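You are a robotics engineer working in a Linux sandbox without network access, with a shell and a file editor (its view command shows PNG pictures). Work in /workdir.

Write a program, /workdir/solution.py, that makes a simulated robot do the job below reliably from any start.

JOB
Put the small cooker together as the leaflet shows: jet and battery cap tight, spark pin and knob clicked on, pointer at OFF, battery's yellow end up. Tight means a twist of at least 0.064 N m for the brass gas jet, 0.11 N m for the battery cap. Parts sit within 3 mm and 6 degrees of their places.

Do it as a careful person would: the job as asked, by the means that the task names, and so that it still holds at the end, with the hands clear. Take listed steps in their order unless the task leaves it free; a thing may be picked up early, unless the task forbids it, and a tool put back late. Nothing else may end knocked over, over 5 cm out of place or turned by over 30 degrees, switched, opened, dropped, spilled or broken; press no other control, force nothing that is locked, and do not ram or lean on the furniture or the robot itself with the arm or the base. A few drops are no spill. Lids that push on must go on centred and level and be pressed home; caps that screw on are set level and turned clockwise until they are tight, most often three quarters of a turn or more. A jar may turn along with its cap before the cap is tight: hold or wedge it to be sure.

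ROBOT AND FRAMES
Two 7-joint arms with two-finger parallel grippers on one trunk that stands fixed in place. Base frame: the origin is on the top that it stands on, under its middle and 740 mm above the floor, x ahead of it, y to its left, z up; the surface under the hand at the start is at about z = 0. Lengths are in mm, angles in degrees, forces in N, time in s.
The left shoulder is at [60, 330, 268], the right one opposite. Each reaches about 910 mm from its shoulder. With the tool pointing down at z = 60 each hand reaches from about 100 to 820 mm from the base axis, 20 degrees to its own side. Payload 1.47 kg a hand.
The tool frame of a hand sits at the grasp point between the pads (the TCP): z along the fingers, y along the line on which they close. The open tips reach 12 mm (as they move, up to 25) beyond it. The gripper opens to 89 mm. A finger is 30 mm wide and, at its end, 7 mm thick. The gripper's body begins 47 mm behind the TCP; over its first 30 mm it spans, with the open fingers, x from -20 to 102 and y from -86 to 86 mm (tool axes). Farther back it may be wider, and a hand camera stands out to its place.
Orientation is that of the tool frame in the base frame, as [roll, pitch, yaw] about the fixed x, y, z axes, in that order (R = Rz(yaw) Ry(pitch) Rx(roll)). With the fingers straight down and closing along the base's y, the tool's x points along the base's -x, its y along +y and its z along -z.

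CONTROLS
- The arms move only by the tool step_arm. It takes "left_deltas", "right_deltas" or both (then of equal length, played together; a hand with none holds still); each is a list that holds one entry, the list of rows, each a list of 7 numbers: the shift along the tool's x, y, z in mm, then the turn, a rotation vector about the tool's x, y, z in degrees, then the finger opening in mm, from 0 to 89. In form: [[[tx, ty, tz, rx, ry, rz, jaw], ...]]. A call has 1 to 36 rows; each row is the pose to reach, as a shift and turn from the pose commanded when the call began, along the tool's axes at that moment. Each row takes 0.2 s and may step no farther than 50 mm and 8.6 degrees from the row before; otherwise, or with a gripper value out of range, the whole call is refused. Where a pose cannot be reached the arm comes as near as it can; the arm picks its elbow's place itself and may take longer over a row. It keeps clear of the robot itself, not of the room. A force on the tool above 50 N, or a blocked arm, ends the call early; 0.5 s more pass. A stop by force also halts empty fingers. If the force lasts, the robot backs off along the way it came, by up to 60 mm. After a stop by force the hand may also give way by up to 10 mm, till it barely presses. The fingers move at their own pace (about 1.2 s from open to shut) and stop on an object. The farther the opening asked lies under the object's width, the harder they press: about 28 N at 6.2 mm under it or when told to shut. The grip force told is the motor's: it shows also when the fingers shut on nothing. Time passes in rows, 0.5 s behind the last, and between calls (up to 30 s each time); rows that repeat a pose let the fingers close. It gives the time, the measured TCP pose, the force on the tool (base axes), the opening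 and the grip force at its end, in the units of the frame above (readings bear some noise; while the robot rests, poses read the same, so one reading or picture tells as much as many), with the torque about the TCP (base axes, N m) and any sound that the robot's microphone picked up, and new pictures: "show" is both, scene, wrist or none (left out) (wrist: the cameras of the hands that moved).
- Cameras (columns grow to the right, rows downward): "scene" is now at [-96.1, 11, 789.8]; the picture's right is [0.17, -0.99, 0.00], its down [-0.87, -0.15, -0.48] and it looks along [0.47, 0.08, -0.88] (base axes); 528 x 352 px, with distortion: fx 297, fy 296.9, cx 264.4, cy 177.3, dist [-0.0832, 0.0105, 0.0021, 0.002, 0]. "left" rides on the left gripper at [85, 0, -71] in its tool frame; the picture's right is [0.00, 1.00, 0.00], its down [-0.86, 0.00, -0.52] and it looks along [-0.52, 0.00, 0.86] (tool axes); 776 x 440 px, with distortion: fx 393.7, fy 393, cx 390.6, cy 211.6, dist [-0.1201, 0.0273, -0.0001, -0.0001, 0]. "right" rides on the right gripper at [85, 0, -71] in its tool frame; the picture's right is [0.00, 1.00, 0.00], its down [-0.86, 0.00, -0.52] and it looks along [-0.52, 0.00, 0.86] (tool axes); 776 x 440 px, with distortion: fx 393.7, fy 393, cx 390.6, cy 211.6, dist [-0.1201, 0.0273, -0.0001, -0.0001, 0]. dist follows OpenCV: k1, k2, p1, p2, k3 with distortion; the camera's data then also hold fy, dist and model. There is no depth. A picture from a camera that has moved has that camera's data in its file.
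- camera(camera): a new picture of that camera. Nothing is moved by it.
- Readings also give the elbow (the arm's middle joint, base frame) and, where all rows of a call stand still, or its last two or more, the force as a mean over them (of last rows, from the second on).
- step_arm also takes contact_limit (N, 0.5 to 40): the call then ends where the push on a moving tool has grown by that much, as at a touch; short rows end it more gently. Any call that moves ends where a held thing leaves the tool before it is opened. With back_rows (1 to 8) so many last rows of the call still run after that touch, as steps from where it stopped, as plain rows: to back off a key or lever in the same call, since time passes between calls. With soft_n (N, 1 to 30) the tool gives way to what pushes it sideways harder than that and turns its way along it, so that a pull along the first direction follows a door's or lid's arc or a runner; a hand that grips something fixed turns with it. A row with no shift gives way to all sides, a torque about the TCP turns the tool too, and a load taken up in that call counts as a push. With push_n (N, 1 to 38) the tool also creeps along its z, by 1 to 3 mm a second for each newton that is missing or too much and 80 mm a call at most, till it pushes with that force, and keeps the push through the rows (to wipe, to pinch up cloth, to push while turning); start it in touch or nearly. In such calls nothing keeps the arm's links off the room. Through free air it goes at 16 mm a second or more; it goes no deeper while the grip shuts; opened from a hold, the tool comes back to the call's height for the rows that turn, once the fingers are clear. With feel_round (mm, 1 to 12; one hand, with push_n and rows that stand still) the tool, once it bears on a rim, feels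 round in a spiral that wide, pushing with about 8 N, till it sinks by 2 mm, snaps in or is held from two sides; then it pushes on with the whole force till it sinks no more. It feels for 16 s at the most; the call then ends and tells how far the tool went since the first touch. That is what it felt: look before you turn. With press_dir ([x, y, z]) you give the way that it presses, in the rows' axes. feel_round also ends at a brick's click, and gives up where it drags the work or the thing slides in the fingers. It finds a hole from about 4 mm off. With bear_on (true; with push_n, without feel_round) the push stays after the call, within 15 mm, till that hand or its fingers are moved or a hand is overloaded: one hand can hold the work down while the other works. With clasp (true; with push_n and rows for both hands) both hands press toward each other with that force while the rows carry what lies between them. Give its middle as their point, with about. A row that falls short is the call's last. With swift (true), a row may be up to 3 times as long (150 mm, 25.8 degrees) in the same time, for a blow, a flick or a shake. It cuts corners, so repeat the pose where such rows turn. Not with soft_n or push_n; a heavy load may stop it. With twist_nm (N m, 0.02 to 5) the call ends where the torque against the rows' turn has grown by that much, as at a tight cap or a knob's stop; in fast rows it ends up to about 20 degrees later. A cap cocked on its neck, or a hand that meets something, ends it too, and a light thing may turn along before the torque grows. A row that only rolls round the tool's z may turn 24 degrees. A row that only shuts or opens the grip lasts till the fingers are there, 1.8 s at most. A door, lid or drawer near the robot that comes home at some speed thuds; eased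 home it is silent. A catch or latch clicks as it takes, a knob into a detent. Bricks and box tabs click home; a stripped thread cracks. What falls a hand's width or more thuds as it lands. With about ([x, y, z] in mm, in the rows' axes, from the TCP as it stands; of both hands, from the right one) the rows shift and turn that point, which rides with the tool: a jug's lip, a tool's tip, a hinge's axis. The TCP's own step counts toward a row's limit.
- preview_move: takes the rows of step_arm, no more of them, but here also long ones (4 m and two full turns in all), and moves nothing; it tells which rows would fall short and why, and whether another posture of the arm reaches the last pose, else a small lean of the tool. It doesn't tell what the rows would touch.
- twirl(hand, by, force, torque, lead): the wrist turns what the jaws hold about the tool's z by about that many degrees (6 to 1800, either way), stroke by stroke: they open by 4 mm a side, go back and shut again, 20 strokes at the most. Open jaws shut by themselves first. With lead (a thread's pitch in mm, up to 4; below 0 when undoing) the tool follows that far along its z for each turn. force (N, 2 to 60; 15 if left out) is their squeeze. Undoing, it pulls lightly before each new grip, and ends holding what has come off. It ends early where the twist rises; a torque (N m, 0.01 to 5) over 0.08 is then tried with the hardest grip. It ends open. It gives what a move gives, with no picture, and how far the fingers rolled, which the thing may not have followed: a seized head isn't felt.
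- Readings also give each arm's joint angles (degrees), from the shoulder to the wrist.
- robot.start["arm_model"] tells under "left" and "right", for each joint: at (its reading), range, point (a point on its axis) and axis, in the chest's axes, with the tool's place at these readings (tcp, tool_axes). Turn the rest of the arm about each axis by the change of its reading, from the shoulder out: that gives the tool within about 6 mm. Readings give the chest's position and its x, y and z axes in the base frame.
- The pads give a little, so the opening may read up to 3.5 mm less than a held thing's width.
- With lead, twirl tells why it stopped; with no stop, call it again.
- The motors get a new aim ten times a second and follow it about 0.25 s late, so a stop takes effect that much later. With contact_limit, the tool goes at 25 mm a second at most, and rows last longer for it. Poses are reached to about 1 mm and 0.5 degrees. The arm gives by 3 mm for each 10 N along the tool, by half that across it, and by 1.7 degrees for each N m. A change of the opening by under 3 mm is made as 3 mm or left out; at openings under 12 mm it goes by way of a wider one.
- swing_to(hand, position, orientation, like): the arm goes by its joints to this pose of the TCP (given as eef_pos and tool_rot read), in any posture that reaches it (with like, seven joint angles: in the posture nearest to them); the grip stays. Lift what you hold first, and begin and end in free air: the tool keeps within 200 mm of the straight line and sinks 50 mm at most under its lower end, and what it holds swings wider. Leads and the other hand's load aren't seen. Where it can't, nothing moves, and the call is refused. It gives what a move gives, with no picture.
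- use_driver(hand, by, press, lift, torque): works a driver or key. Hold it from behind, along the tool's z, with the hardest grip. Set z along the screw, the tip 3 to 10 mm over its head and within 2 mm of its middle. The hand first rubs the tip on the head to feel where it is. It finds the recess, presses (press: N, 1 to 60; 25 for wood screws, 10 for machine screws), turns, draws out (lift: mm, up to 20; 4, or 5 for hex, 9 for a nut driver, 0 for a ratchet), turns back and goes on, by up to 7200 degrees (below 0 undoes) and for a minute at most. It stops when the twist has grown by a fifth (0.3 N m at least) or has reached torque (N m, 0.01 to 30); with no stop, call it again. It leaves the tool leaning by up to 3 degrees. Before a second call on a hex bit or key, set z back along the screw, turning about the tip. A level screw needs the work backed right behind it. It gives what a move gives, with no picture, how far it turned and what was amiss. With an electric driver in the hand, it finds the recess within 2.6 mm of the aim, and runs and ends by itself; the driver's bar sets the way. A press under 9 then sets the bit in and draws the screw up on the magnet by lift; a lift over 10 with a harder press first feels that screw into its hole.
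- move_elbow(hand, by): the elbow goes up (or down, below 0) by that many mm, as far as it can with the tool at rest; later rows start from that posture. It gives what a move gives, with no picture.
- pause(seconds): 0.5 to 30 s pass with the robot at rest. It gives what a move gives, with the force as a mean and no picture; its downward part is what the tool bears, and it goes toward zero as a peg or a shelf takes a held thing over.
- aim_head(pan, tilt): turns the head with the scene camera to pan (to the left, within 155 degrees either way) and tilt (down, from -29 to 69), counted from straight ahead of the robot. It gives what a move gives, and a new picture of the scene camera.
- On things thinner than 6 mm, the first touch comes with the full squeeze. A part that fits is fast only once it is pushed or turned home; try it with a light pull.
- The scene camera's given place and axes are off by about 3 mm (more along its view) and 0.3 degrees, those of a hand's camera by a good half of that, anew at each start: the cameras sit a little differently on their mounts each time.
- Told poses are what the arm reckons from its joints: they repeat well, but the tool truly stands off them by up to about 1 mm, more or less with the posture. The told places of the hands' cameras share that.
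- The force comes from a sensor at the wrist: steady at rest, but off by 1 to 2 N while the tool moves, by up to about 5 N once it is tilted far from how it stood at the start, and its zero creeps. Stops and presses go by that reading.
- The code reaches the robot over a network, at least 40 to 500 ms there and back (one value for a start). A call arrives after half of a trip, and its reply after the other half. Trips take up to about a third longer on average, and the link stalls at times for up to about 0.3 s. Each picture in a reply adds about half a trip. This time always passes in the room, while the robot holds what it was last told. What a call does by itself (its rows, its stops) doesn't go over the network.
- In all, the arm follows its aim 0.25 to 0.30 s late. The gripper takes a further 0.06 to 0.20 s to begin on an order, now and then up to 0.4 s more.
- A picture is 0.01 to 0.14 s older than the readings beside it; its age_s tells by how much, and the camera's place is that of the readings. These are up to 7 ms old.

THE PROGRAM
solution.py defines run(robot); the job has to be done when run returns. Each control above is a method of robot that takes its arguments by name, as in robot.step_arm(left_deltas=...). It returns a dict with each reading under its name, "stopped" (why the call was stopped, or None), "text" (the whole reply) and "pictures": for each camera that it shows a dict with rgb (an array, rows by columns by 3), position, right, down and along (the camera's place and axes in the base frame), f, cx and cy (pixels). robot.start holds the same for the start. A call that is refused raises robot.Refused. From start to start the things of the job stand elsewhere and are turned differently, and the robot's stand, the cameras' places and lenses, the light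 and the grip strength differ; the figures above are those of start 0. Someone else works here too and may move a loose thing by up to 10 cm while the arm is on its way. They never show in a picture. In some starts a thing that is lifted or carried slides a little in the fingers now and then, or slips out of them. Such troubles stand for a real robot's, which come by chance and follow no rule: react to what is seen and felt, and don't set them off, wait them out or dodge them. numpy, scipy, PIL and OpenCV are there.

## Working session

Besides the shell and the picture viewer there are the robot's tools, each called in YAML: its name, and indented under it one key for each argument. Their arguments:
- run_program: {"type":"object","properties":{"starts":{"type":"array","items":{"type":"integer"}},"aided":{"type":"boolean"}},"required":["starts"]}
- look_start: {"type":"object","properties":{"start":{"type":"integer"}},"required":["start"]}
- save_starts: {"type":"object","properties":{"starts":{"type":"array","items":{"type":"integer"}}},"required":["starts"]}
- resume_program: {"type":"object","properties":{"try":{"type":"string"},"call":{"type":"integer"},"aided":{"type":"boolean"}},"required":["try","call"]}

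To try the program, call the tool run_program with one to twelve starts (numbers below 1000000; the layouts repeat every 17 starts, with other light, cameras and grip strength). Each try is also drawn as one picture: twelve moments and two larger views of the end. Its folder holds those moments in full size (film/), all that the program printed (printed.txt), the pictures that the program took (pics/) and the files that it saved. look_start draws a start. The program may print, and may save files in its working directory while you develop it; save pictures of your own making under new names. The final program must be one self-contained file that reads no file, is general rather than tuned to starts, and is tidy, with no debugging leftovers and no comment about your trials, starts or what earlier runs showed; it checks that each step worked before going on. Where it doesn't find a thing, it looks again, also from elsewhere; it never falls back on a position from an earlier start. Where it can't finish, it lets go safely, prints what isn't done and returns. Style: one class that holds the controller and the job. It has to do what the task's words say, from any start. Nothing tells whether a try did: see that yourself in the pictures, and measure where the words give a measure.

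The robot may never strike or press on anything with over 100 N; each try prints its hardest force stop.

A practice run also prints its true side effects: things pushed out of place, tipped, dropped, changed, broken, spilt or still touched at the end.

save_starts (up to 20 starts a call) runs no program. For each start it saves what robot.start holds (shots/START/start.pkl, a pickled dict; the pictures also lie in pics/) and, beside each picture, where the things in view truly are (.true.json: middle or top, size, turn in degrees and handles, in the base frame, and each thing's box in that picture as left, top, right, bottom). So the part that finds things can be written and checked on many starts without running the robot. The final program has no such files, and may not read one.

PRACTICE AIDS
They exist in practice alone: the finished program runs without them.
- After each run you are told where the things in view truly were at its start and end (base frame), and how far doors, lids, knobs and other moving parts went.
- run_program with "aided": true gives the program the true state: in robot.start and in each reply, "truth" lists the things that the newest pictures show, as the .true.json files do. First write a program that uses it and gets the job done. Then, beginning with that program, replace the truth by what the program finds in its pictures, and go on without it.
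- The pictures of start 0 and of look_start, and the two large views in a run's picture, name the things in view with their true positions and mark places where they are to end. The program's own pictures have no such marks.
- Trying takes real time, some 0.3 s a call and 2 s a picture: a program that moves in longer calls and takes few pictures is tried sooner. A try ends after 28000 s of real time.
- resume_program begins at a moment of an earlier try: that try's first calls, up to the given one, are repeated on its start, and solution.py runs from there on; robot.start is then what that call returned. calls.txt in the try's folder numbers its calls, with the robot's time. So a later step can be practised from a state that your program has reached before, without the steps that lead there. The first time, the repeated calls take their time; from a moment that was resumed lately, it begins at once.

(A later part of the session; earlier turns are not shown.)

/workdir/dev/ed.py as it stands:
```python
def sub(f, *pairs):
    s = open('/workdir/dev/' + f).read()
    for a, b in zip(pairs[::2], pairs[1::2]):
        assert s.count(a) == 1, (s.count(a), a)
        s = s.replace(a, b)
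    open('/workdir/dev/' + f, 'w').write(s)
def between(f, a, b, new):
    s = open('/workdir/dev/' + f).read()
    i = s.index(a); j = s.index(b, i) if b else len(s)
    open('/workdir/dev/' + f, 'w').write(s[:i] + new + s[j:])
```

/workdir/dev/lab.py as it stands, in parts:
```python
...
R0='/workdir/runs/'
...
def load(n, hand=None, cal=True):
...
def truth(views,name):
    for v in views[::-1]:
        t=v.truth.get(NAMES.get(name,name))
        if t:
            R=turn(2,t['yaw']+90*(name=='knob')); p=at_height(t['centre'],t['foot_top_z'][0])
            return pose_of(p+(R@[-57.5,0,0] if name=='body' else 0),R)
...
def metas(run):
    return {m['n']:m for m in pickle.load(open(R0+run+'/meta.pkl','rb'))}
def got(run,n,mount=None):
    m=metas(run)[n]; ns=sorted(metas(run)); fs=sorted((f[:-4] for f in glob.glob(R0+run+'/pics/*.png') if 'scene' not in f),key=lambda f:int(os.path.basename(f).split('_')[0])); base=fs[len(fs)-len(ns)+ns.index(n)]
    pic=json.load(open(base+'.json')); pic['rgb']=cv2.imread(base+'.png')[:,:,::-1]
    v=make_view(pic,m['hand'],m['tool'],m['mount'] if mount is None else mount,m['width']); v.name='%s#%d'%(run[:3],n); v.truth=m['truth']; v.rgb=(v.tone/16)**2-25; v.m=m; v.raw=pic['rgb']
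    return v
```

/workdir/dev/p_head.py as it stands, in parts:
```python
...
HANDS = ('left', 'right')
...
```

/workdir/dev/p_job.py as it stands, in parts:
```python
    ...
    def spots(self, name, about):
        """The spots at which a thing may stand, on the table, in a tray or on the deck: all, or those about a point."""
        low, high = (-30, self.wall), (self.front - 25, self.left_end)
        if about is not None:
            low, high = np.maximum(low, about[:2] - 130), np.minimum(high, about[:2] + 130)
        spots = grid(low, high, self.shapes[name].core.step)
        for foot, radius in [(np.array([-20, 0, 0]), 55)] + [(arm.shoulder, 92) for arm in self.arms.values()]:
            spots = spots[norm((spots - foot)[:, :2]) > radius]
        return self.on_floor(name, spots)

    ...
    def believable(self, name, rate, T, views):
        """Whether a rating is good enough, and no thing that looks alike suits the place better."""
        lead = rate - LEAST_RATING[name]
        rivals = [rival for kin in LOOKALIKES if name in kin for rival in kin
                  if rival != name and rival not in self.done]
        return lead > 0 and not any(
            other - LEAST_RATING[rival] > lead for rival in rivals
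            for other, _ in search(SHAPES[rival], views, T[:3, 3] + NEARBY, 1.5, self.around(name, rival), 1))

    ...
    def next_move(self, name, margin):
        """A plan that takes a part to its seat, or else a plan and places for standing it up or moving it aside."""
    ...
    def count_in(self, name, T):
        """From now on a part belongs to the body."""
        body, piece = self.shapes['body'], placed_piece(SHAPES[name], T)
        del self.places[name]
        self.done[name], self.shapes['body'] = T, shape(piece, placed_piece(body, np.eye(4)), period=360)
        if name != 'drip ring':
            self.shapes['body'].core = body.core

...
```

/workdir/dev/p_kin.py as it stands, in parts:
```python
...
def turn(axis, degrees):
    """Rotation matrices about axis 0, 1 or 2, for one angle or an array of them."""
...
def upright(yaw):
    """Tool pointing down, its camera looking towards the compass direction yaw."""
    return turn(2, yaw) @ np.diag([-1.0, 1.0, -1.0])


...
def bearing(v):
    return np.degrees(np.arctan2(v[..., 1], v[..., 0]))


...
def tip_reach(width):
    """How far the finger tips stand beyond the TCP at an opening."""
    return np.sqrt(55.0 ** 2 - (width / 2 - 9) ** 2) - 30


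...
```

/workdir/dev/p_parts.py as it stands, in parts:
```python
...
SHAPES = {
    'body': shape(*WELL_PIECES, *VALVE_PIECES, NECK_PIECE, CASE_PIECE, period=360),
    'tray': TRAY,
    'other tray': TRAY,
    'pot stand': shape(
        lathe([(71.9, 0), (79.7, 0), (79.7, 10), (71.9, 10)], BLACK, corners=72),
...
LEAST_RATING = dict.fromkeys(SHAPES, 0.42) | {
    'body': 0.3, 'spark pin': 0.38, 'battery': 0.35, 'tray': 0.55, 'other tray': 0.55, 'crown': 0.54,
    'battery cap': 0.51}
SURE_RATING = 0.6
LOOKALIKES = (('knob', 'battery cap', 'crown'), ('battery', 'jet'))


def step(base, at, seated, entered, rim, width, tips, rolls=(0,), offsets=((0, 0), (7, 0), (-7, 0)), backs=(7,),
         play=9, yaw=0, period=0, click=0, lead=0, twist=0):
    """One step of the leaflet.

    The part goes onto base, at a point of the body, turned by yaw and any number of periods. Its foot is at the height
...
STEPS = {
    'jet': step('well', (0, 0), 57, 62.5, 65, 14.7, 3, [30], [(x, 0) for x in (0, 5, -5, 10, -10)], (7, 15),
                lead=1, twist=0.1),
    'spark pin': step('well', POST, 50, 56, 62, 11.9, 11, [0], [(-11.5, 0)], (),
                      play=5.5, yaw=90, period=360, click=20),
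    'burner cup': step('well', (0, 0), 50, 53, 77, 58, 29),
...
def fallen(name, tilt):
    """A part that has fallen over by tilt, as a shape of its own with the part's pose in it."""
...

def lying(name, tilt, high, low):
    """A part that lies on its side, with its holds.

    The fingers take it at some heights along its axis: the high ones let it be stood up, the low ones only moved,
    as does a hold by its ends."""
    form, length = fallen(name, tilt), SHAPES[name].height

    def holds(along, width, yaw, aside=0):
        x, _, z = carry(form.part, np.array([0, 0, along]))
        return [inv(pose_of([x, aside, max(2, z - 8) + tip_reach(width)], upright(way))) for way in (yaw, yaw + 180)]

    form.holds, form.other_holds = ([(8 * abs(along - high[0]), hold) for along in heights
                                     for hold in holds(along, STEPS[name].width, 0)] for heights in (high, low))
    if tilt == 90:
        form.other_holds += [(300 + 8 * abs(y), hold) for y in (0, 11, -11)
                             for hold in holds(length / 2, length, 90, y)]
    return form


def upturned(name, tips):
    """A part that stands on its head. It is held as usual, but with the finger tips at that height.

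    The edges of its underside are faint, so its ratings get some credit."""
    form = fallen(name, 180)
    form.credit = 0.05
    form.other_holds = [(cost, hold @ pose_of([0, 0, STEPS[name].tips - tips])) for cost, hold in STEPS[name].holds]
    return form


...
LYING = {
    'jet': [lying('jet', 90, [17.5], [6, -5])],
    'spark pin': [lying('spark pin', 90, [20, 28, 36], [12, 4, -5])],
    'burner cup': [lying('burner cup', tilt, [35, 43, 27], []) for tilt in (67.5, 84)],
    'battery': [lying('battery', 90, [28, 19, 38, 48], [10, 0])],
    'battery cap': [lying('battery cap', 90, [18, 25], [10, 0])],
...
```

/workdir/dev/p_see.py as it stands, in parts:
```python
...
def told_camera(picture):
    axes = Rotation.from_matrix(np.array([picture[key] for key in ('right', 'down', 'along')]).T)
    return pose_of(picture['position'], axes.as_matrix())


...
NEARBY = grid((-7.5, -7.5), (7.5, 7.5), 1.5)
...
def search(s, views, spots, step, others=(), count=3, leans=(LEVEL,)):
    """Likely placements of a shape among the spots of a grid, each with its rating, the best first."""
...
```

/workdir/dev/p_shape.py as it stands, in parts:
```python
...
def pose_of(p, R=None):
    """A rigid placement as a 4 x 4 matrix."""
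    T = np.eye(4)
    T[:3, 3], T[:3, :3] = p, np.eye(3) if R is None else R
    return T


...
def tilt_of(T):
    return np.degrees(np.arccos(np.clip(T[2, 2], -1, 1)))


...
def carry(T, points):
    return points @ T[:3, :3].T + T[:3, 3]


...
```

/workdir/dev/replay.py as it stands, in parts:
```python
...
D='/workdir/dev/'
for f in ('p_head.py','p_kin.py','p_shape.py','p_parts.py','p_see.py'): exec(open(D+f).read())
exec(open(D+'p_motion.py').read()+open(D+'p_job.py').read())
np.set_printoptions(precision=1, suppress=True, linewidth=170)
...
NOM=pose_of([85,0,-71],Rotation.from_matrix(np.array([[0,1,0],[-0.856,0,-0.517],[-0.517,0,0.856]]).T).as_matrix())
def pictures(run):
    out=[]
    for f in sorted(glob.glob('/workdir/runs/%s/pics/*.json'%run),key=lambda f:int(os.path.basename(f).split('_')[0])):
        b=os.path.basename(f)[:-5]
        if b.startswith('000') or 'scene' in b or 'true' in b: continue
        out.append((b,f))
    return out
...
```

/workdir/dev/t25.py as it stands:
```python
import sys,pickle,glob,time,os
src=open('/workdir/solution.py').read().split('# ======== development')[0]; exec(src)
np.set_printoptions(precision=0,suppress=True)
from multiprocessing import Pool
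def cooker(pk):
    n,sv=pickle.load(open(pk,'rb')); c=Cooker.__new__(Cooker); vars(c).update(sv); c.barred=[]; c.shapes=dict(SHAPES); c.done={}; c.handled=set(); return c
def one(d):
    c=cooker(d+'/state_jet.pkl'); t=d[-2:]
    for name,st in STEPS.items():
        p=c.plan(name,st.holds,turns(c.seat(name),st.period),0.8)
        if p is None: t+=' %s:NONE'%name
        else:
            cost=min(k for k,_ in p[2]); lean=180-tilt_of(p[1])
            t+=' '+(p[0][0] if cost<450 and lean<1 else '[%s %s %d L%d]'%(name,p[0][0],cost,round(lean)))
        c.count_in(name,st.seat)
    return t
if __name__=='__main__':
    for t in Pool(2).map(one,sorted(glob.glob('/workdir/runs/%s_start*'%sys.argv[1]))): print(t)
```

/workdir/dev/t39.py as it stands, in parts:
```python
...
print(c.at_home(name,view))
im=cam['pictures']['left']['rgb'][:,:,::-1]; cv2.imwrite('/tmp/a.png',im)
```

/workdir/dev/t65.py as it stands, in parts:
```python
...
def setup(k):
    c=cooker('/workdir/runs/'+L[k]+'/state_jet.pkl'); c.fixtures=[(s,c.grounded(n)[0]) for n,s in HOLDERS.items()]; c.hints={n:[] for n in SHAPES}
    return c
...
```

View /workdir/runs/066_start3438/film.png

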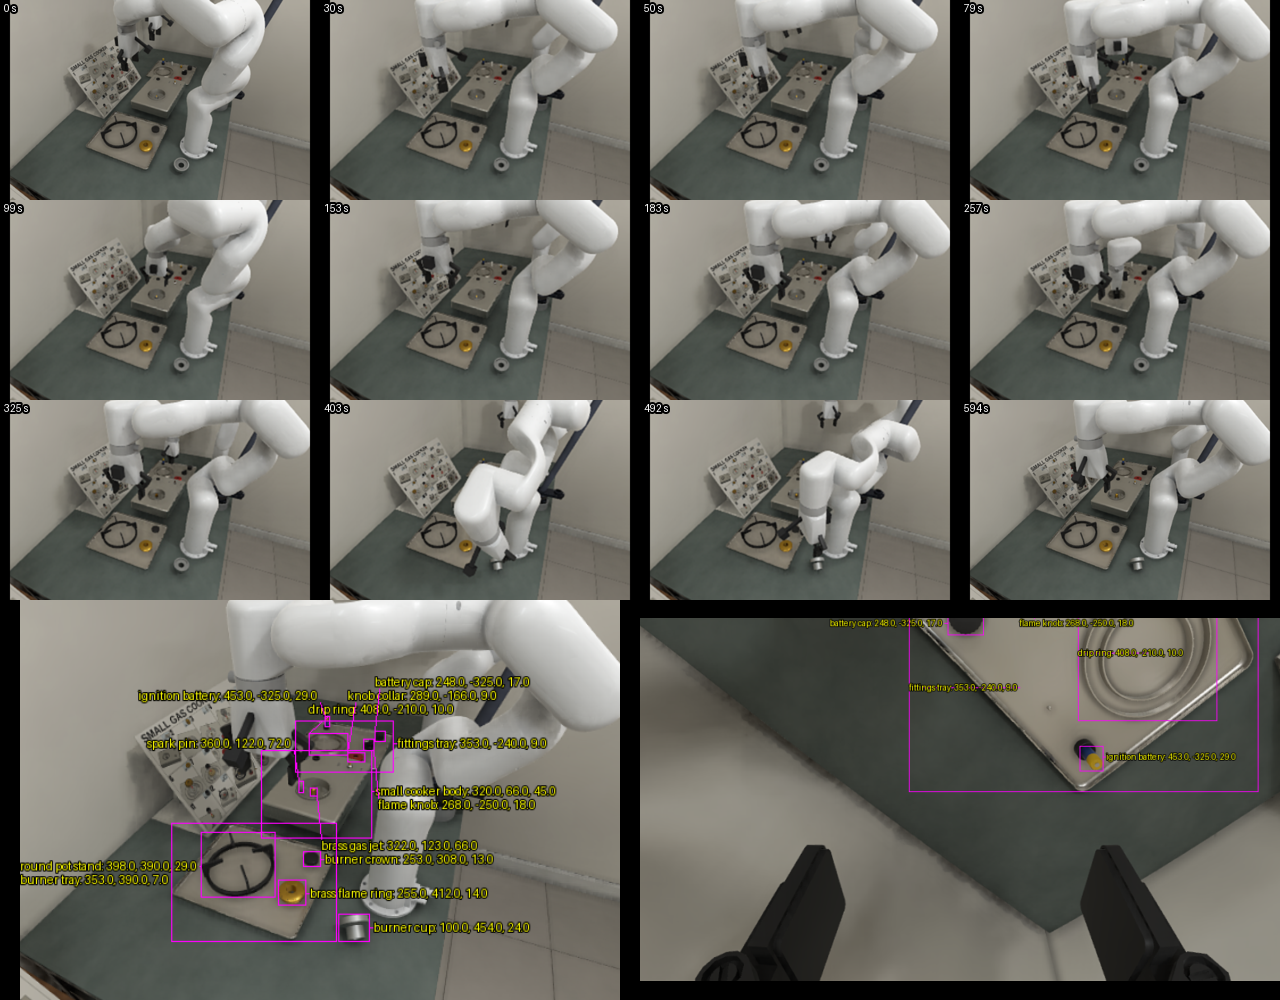

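```bash
cd /workdir/dev; nproc; cat t65.py | head -30; cat > t73.py <<'EOF'
from lab import *
from multiprocessing import Pool
cv2.setNumThreads(1)
K=('knob','battery cap','crown')
def one(run):
    try:
        ms=metas(run); ns=sorted(ms); out=[]
        mount={h:[m['mount'] for m in ms.values() if m['hand']==h][-1] for h in HANDS}
        sv=[got(run,n,mount[ms[n]['hand']]) for n in ns[:8]]
        for t in K:
            T=truth(sv,t)
            if T is None: continue
            sets=[('survey',sv,T)]
            cl=[n for n in ns if ms[n]['cur']==t][:1]
            for n in cl:
                v=got(run,n); P=truth([v],t)
                if P is not None: sets.append(('close',[v],P))
            for kind,vs,P in sets:
                out.append((run,kind,t,[max([r for r,_ in search(SHAPES[k],vs,P[:3,3]+NEARBY,1.5,(),1)],default=0) for k in K]))
        return out
    except Exception as e: return []
runs=[os.path.basename(os.path.dirname(f)) for f in sorted(glob.glob(R0+'*/meta.pkl'))]
runs=[r for r in runs if int(r[:3])>=45][-70:]
print(len(runs))
with Pool(min(8,os.cpu_count())) as p: res=sum(p.map(one,runs,1),[])
pickle.dump(res,open('/tmp/alike.pkl','wb'))
for kind in ('survey','close'):
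    for t in K:
        a=np.array([r[3] for r in res if r[1]==kind and r[2]==t])
        if len(a): print(kind,'true',t,len(a),'|',' | '.join('%s %s'%(k,np.percentile(a[:,i],[0,5,50,95,100])) for i,k in enumerate(K)))
EOF
time OMP_NUM_THREADS=1 timeout 400 python3 t73.py
```

```text
2
from t25 import *
from scipy.spatial import cKDTree
L={0:'060_start323',1:'060_start324',2:'060_start325',3:'060_start326',4:'060_start327',5:'060_start328',6:'060_start329',7:'060_start330',8:'060_start331',9:'060_start332',10:'060_start333',11:'060_start334',12:'040_start148',13:'038_start115',14:'040_start133',16:'052_start305'}
def takes(c,name,margin=0.3):
    for extra,hold in STEPS[name].holds:
        for hand in (HANDS if c.places[name][1,3]>0 else HANDS[::-1]):
            for P in turns(c.places[name],SHAPES[name].period):
                if c.ways(hand,name,[P],hold,margin): return extra
def setup(k):
    c=cooker('/workdir/runs/'+L[k]+'/state_jet.pkl'); c.fixtures=[(s,c.grounded(n)[0]) for n,s in HOLDERS.items()]; c.hints={n:[] for n in SHAPES}
    return c
def samples(k,N=12):
    c=setup(k); rng=np.random.default_rng(k)
    for name,st in STEPS.items():
        if name not in HOLDERS:
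            T0=c.places[name]; pts=np.vstack([carry(P,e.points) for e,P in c.around(name)]); tree=cKDTree(pts[:,:2]); own=SHAPES[name].points
            floor=c.on_floor(name,T0[None,:3,3])[0,2]; n=0
            for _ in range(300):
                T=pose_of(rng.uniform(45,100)*heading(rng.uniform(0,360)))@T0@spun(rng.uniform(-12,12)); p=T[:3,3]
                r=norm(own[:,:2]).max()
                if tree.query(p[:2])[0]<r+10 or c.on_floor(name,p[None])[0,2]!=floor: continue
                if min(norm((p-a.shoulder)[:2]) for a in c.arms.values())<75+r or p[1]-r<c.wall+30 or p[1]+r>c.left_end-20 or p[0]<0: continue
                c.places[name]=T; yield c,name,T; n+=1
                if n==N: break
            c.places[name]=T0
        c.count_in(name,st.seat)
def one(k):
    return [(k,name,T,takes(c,name)) for c,name,T in samples(k)]
if __name__=='__main__':
    res=sum(Pool(2).map(one,list(L)),[]); pickle.dump(res,open('/tmp/t65.pkl','wb'))
70
survey true knob 69 | knob [0.   0.61 0.67 0.71 0.74] | battery cap [0.   0.36 0.41 0.46 0.47] | crown [0.   0.56 0.69 0.75 0.76]
survey true battery cap 69 | knob [0.   0.18 0.21 0.25 0.26] | battery cap [0.   0.73 0.8  0.86 0.87] | crown [0.   0.36 0.43 0.46 0.5 ]
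survey true crown 69 | knob [0.2  0.23 0.27 0.33 0.34] | battery cap [0.31 0.39 0.44 0.52 0.54] | crown [0.61 0.71 0.8  0.86 0.88]
close true knob 22 | knob [0.67 0.71 0.76 0.82 0.84] | battery cap [0.34 0.36 0.45 0.47 0.49] | crown [0.72 0.74 0.79 0.84 0.85]
close true battery cap 22 | knob [0.18 0.18 0.21 0.27 0.32] | battery cap [0.69 0.71 0.79 0.83 0.84] | crown [0.27 0.29 0.43 0.56 0.61]
close true crown 57 | knob [0.23 0.25 0.3  0.4  0.42] | battery cap [0.29 0.33 0.43 0.5  0.53] | crown [0.54 0.61 0.77 0.88 0.91]
real	2m3.689s
user	3m58.316s
sys	0m3.557s
```

```bash
cd /workdir/dev; awk '$2>320 && $2<400' ../runs/066_start3438/calls.txt | tr '\n' ';'; python3 - <<'EOF'
from replay import *
ims=[]
for b,f in pictures('066_start3438'):
    if 150<int(b[:3])<185:
        T=told_camera(json.load(open(f)))@inv(NOM); print(b,T[:3,3],'tilt %.0f yaw %.0f'%(180-tilt_of(T),bearing(-T[:,0])))
        im=cv2.resize(cv2.imread(f[:-5]+'.png'),(517,293)); cv2.putText(im,b,(4,14),0,0.5,(0,0,255),1); ims.append(im)
ims=ims[-9:]
while len(ims)%3: ims.append(ims[0]*0)
cv2.imwrite('/tmp/a.png',np.vstack([np.hstack(ims[i:i+3]) for i in range(0,len(ims),3)]))
EOF
```

```text
132 321.1 s step_arm;133 321.2 s camera;134 323.5 s step_arm;135 325.0 s step_arm;136 327.1 s step_arm;137 329.1 s swing_to;138 330.2 s step_arm;139 330.4 s camera;140 333.7 s step_arm;141 333.9 s camera;142 336.2 s step_arm;143 338.0 s step_arm;144 339.9 s step_arm;145 341.2 s step_arm;146 342.3 s step_arm;147 343.4 s step_arm;148 344.7 s step_arm;149 346.6 s step_arm;150 347.9 s step_arm;151 349.2 s step_arm;152 350.3 s step_arm;153 351.4 s step_arm;154 353.0 s step_arm;155 354.9 s step_arm;156 356.2 s step_arm;157 357.6 s step_arm;158 358.7 s step_arm;159 359.8 s step_arm;160 361.4 s step_arm;161 363.3 s step_arm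;162 366.6 s step_arm;163 368.3 s step_arm;164 369.6 s step_arm;165 371.0 s step_arm;166 372.3 s step_arm;167 373.6 s step_arm;168 375.1 s step_arm;169 376.4 s step_arm;170 377.7 s step_arm;171 379.2 s step_arm;172 381.3 s step_arm;173 381.5 s camera;174 384.9 s swing_to;175 387.9 s swing_to;176 389.4 s step_arm;177 389.6 s camera;178 391.8 s step_arm;179 391.9 s camera;180 394.6 s step_arm;181 394.7 s camera;182 397.1 s step_arm;183 398.6 s step_arm;153_right [319.6 124.5 189.1] tilt 0 yaw -150
156_right [ 386.  -313.8  174.9] tilt 0 yaw -108
158_right [ 385.9 -313.8   85.8] tilt 0 yaw -108
160_right [ 385.9 -313.9   39.2] tilt 0 yaw -108
167_right [346.1 122.6 175.5] tilt 0 yaw -3
169_right [347.  123.  120.9] tilt 0 yaw -3
```

```bash
cd /workdir/dev; python3 - <<'EOF'
from replay import *
np.set_printoptions(precision=2)
res=pickle.load(open('/tmp/alike.pkl','rb'))
for t in ('knob','crown'):
    a=np.array([r[3] for r in res if r[2]==t and r[3][0]>0]); print(t,'crown-knob',np.percentile(a[:,2]-a[:,0],[0,2,10,50,90,98,100]),'cap-knob',np.percentile(a[:,1]-a[:,0],[0,50,100]))
a=np.array([r[3] for r in res if r[2]=='battery cap' and r[3][0]>0]); print('cap: cap-knob',np.percentile(a[:,1]-a[:,0],[0,50,100]))
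ims=[]
for b,f in pictures('066_start3438'):
    if 185<int(b[:3])<222:
        T=told_camera(json.load(open(f)))@inv(NOM); print(b,T[:3,3],'tilt %.0f yaw %.0f'%(180-tilt_of(T),bearing(-T[:,0])))
        im=cv2.resize(cv2.imread(f[:-5]+'.png'),(517,293)); cv2.putText(im,b,(4,14),0,0.5,(0,0,255),1); ims.append(im)
ims=ims[:9]
while len(ims)%3: ims.append(ims[0]*0)
cv2.imwrite('/tmp/a.png',np.vstack([np.hstack(ims[i:i+3]) for i in range(0,len(ims),3)]))
EOF
awk '$2>370 && $2<440' ../runs/066_start3438/calls.txt | tr '\n' ';'
```

```text
knob crown-knob [-0.13 -0.1  -0.02  0.03  0.07  0.1   0.1 ] cap-knob [-0.46 -0.26 -0.17]
crown crown-knob [0.22 0.27 0.34 0.51 0.57 0.61 0.62] cap-knob [-0.07  0.16  0.25]
cap: cap-knob [0.43 0.58 0.66]
204_right [347.15 123.78 189.67] tilt 0 yaw -3
208_left [101.56 514.77 198.45] tilt 22 yaw -108
210_left [ 87.04 469.07  82.15] tilt 22 yaw -108
212_left [ 84.03 458.47  54.18] tilt 22 yaw -108
219_left [100.52 511.12 189.54] tilt 22 yaw -108
165 371.0 s step_arm;166 372.3 s step_arm;167 373.6 s step_arm;168 375.1 s step_arm;169 376.4 s step_arm;170 377.7 s step_arm;171 379.2 s step_arm;172 381.3 s step_arm;173 381.5 s camera;174 384.9 s swing_to;175 387.9 s swing_to;176 389.4 s step_arm;177 389.6 s camera;178 391.8 s step_arm;179 391.9 s camera;180 394.6 s step_arm;181 394.7 s camera;182 397.1 s step_arm;183 398.6 s step_arm;184 401.1 s step_arm;185 403.2 s step_arm;186 405.0 s step_arm;187 405.1 s camera;188 409.9 s swing_to;189 411.0 s step_arm;190 411.2 s camera;191 413.5 s swing_to;192 414.6 s step_arm;193 414.8 s camera;194 426.1 s swing_to;195 427.2 s step_arm;196 427.3 s camera;197 429.6 s swing_to;198 430.7 s step_arm;199 430.9 s camera;
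```

View /tmp/a.png

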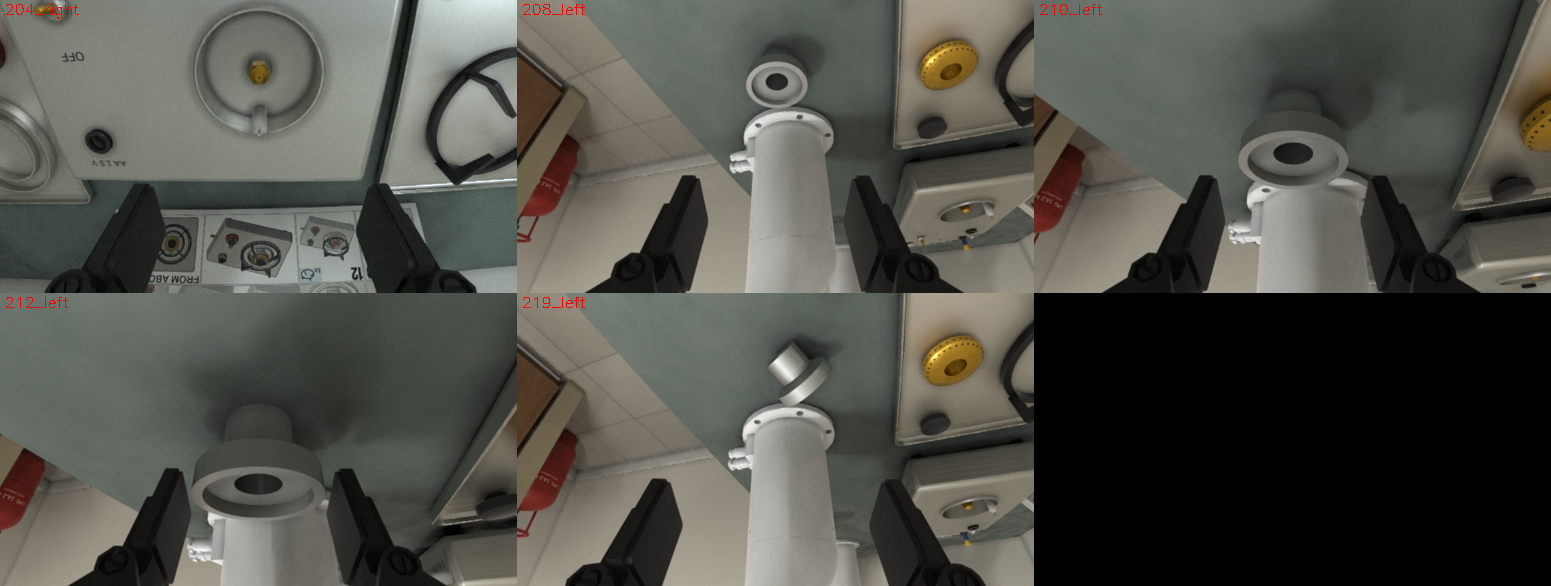

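```bash
cd /workdir/dev; cat t25.py | head -20; cat > e2.py <<'EOF'
from ed import *
sub('p_parts.py', '''LOOKALIKES = (('knob', 'battery cap', 'crown'), ('battery', 'jet'))
''', '''LOOKALIKES = (('knob', 'battery cap', 'crown'), ('battery', 'jet'))


def lead(name, rate):
    """How far a rating passes the least one. The knob's counts for more: no other thing shows its bar and pointer."""
    return (rate - LEAST_RATING[name]) * (2.5 if name == 'knob' else 1)
''')
sub('p_job.py', '''        lead = rate - LEAST_RATING[name]
''', '', '''        return lead > 0 and not any(
            other - LEAST_RATING[rival] > lead for rival in rivals''', '''        return lead(name, rate) > 0 and not any(
            lead(rival, other) > lead(name, rate) for rival in rivals''')
between('p_parts.py', 'def lying(name', 'def upturned(name', '''def lying(name, tilt, high, low, leans=()):
    """A part that lies on its side, with its holds.

    The fingers take it at some heights along its axis: the high ones let it be stood up, the low ones only moved,
    as does a hold by its ends, or one in which the hand leans along the axis and around it."""
    form, length, width = fallen(name, tilt), SHAPES[name].height, STEPS[name].width

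    def holds(along, width, yaw, aside=0):
        x, _, z = carry(form.part, np.array([0, 0, along]))
        return [inv(pose_of([x, aside, max(2, z - 8) + tip_reach(width)], upright(way))) for way in (yaw, yaw + 180)]

    form.holds, form.other_holds = ([(8 * abs(along - high[0]), hold) for along in heights
                                     for hold in holds(along, width, 0)] for heights in (high, low))
    if tilt == 90:
        form.other_holds += [(300 + 8 * abs(y), hold) for y in (0, 11, -11)
                             for hold in holds(length / 2, length, 90, y)]
    middle = form.part @ pose_of([0, 0, high[0]])
    form.other_holds += [(300 + 10 * np.hypot(a, b), hold @ middle @ pose_of([0, 0, 0], turn(1, a) @ turn(2, b)) @ inv(middle))
                         for a in leans for b in leans if a or b for hold in holds(high[0], width, 0)]
    return form


''')
sub('p_parts.py', '''[lying('burner cup', tilt, [35, 43, 27], []) for''', '''[lying('burner cup', tilt, [35, 43, 27], [], (0, 22, -22)) for''')
EOF
python3 e2.py; grep -n "def lying" -A26 p_parts.py | tail -12; grep -n "lead" p_*.py | cut -c1-150; ./mk final
cat > t74.py <<'EOF'
from t65 import *
import sys
def one(a):
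    k,p,yaw=a; c=setup(k); name='burner cup'
    for n in ('jet','spark pin'): c.count_in(n,STEPS[n].seat)
    c.handled.add(name); c.shapes[name]=s=LYING[name][0]; c.places[name]=pose_of([*p,0],turn(2,yaw)); t=time.time()
    plan,aside=c.next_move(name,0.8)
    if plan is None: return '%s yaw%4d none %.1fs'%(p,yaw,time.time()-t)
    tool=c.places[name]@inv(plan[1]); return '%s yaw%4d %s lean %.0f cost %.0f to %s %.1fs'%(p,yaw,plan[0],180-tilt_of(tool),min(x for x,_ in plan[2]),aside[0][:3,3].round(),time.time()-t)
if __name__=='__main__':
    jobs=[(4,p,y) for p in ((100,454),(60,472),(75,445),(20,460),(150,420)) for y in range(-171,180,45)]
    for r in Pool(2).map(one,jobs): print(r)
EOF
time OMP_NUM_THREADS=1 timeout 400 python3 t74.py
```

```text
import sys,pickle,glob,time,os
src=open('/workdir/solution.py').read().split('# ======== development')[0]; exec(src)
np.set_printoptions(precision=0,suppress=True)
from multiprocessing import Pool
def cooker(pk):
    n,sv=pickle.load(open(pk,'rb')); c=Cooker.__new__(Cooker); vars(c).update(sv); c.barred=[]; c.shapes=dict(SHAPES); c.done={}; c.handled=set(); return c
def one(d):
    c=cooker(d+'/state_jet.pkl'); t=d[-2:]
    for name,st in STEPS.items():
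        p=c.plan(name,st.holds,turns(c.seat(name),st.period),0.8)
        if p is None: t+=' %s:NONE'%name
        else:
            cost=min(k for k,_ in p[2]); lean=180-tilt_of(p[1])
            t+=' '+(p[0][0] if cost<450 and lean<1 else '[%s %s %d L%d]'%(name,p[0][0],cost,round(lean)))
        c.count_in(name,st.seat)
    return t
if __name__=='__main__':
    for t in Pool(2).map(one,sorted(glob.glob('/workdir/runs/%s_start*'%sys.argv[1]))): print(t)
162-                             for hold in holds(length / 2, length, 90, y)]
163-    middle = form.part @ pose_of([0, 0, high[0]])
164-    form.other_holds += [(300 + 10 * np.hypot(a, b), hold @ middle @ pose_of([0, 0, 0], turn(1, a) @ turn(2, b)) @ inv(middle))
165-                         for a in leans for b in leans if a or b for hold in holds(high[0], width, 0)]
166-    return form
167-
168-
169-def upturned(name, tips):
170-    """A part that stands on its head. It is held as usual, but with the finger tips at that height.
171-
172-    The edges of its underside are faint, so its ratings get some credit."""
173-    form = fallen(name, 180)
p_job.py:68:        return lead(name, rate) > 0 and not any(
p_job.py:69:            lead(rival, other) > lead(name, rate) for rival in rivals
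p_job.py:428:            free = self.call('twirl', hand=hand, by=360, lead=step.lead, torque=0.8 * step.twist, force=22)
p_job.py:514:        entered = (step.click or step.lead) and norm((taken - self.seat(name))[:3, 3]) < step.entered - step.seated
p_job.py:526:                if step.lead:
p_job.py:561:        unlike = rate < LEAST_RATING[name] - 0.05 - 0.12 * (1 if step.click or step.lead else slack)
p_parts.py:91:def lead(name, rate):
p_parts.py:97:         play=9, yaw=0, period=0, click=0, lead=0, twist=0):
p_parts.py:114:        resting=seated + (1.5 if click else 2.5 * lead), width=width, tips=tips, play=play, holds=holds,
p_parts.py:115:        period=period, click=click, lead=lead, twist=twist)
p_parts.py:120:                lead=1, twist=0.1),
p_parts.py:130:    'battery cap': step('neck', NECK, 70, 77.5, 91, 32.5, 12, lead=2, twist=0.17),
(100, 454) yaw-171 left lean 31 cost 1103 to [ 320. -300.    4.] 0.6s
(100, 454) yaw-126 left lean 31 cost 1090 to [ 320. -300.    4.] 0.7s
(100, 454) yaw -81 left lean 31 cost 1035 to [ 320. -300.    4.] 0.7s
(100, 454) yaw -36 left lean 31 cost 1086 to [ 320. -300.    4.] 0.6s
(100, 454) yaw   9 left lean 28 cost 970 to [ 320. -300.    4.] 1.0s
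(100, 454) yaw  54 left lean 0 cost 617 to [407. 174.  80.] 0.2s
(100, 454) yaw  99 left lean 0 cost 677 to [407. 174.  80.] 0.2s
(100, 454) yaw 144 left lean 28 cost 1027 to [ 320. -300.    4.] 0.9s
(60, 472) yaw-171 left lean 20 cost 1056 to [ 320. -300.    4.] 0.7s
(60, 472) yaw-126 left lean 31 cost 1072 to [ 320. -300.    4.] 0.7s
(60, 472) yaw -81 left lean 0 cost 843 to [407. 174.  80.] 0.1s
(60, 472) yaw -36 left lean 31 cost 1014 to [ 320. -300.    4.] 0.8s
(60, 472) yaw   9 left lean 28 cost 984 to [ 320. -300.    4.] 1.0s
(60, 472) yaw  54 left lean 0 cost 577 to [407. 174.  80.] 0.2s
(60, 472) yaw  99 left lean 0 cost 457 to [407. 174.  80.] 0.2s
(60, 472) yaw 144 left lean 0 cost 823 to [407. 174.  80.] 0.1s
(75, 445) yaw-171 left lean 31 cost 1371 to [ 320. -300.    4.] 0.5s
(75, 445) yaw-126 left lean 31 cost 1130 to [ 320. -300.    4.] 0.6s
(75, 445) yaw -81 left lean 31 cost 1073 to [ 320. -300.    4.] 0.5s
(75, 445) yaw -36 left lean 31 cost 1221 to [ 320. -300.    4.] 0.4s
(75, 445) yaw   9 left lean 28 cost 1222 to [ 320. -300.    4.] 0.5s
(75, 445) yaw  54 left lean 0 cost 973 to [407. 174.  80.] 0.1s
(75, 445) yaw  99 left lean 0 cost 2628 to [407. 174.  80.] 0.1s
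(75, 445) yaw 144 left lean 28 cost 1090 to [ 320. -300.    4.] 0.7s
(20, 460) yaw-171 left lean 28 cost 1069 to [ 320. -300.    4.] 0.7s
(20, 460) yaw-126 left lean 31 cost 1075 to [ 320. -300.    4.] 0.7s
(20, 460) yaw -81 left lean 31 cost 1063 to [ 320. -300.    4.] 0.6s
(20, 460) yaw -36 left lean 31 cost 1021 to [ 320. -300.    4.] 0.8s
(20, 460) yaw   9 left lean 31 cost 1076 to [ 320. -300.    4.] 0.8s
(20, 460) yaw  54 left lean 0 cost 944 to [407. 174.  80.] 0.2s
(20, 460) yaw  99 left lean 0 cost 559 to [407. 174.  80.] 0.2s
(20, 460) yaw 144 left lean 0 cost 680 to [407. 174.  80.] 0.2s
(150, 420) yaw-171 left lean 31 cost 1073 to [ 320. -300.    4.] 0.8s
(150, 420) yaw-126 left lean 31 cost 1145 to [ 320. -300.    4.] 0.5s
(150, 420) yaw -81 left lean 31 cost 1099 to [ 320. -300.    4.] 0.7s
(150, 420) yaw -36 left lean 28 cost 1222 to [ 320. -300.    4.] 0.8s
(150, 420) yaw   9 left lean 0 cost 766 to [407. 174.  80.] 0.2s
(150, 420) yaw  54 left lean 0 cost 594 to [407. 174.  80.] 0.2s
(150, 420) yaw  99 left lean 28 cost 967 to [ 320. -300.    4.] 0.8s
(150, 420) yaw 144 left lean 31 cost 1234 to [ 320. -300.    4.] 0.5s
real	0m12.177s
user	0m21.086s
sys	0m0.543s
```

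```bash
cd /workdir/dev; cat > e2.py <<'EOF'
from ed import *
sub('p_parts.py', 'def lead(name, rate):', 'def merit(name, rate):',
'''    form.other_holds += [(300 + 10 * np.hypot(a, b), hold @ middle @ pose_of([0, 0, 0], turn(1, a) @ turn(2, b)) @ inv(middle))
                         for a in leans for b in leans if a or b for hold in holds(high[0], width, 0)]
''', '''    for a, b in [(a, b) for a in leans for b in leans if a or b]:
        lean = middle @ pose_of([0, 0, 0], turn(1, a) @ turn(2, b)) @ inv(middle)
        form.other_holds += [(300 + 10 * np.hypot(a, b), hold @ lean) for hold in holds(high[0], width, 0)]
''')
sub('p_job.py', '''        return lead(name, rate) > 0 and not any(
            lead(rival, other) > lead(name, rate) for rival in rivals''', '''        return merit(name, rate) > 0 and not any(
            merit(rival, other) > merit(name, rate) for rival in rivals''',
'''        low, high = (-30, self.wall), (self.front - 25, self.left_end)''',
'''        low, high = (-70 if name in self.handled else -30, self.wall), (self.front - 25, self.left_end)''')
EOF
python3 e2.py; mkdir -p bak67; cp p_*.py debug.py bak67/; TOP="{'fall':1,'burner cup':0}" ./mk
```

```text
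(no output)
```

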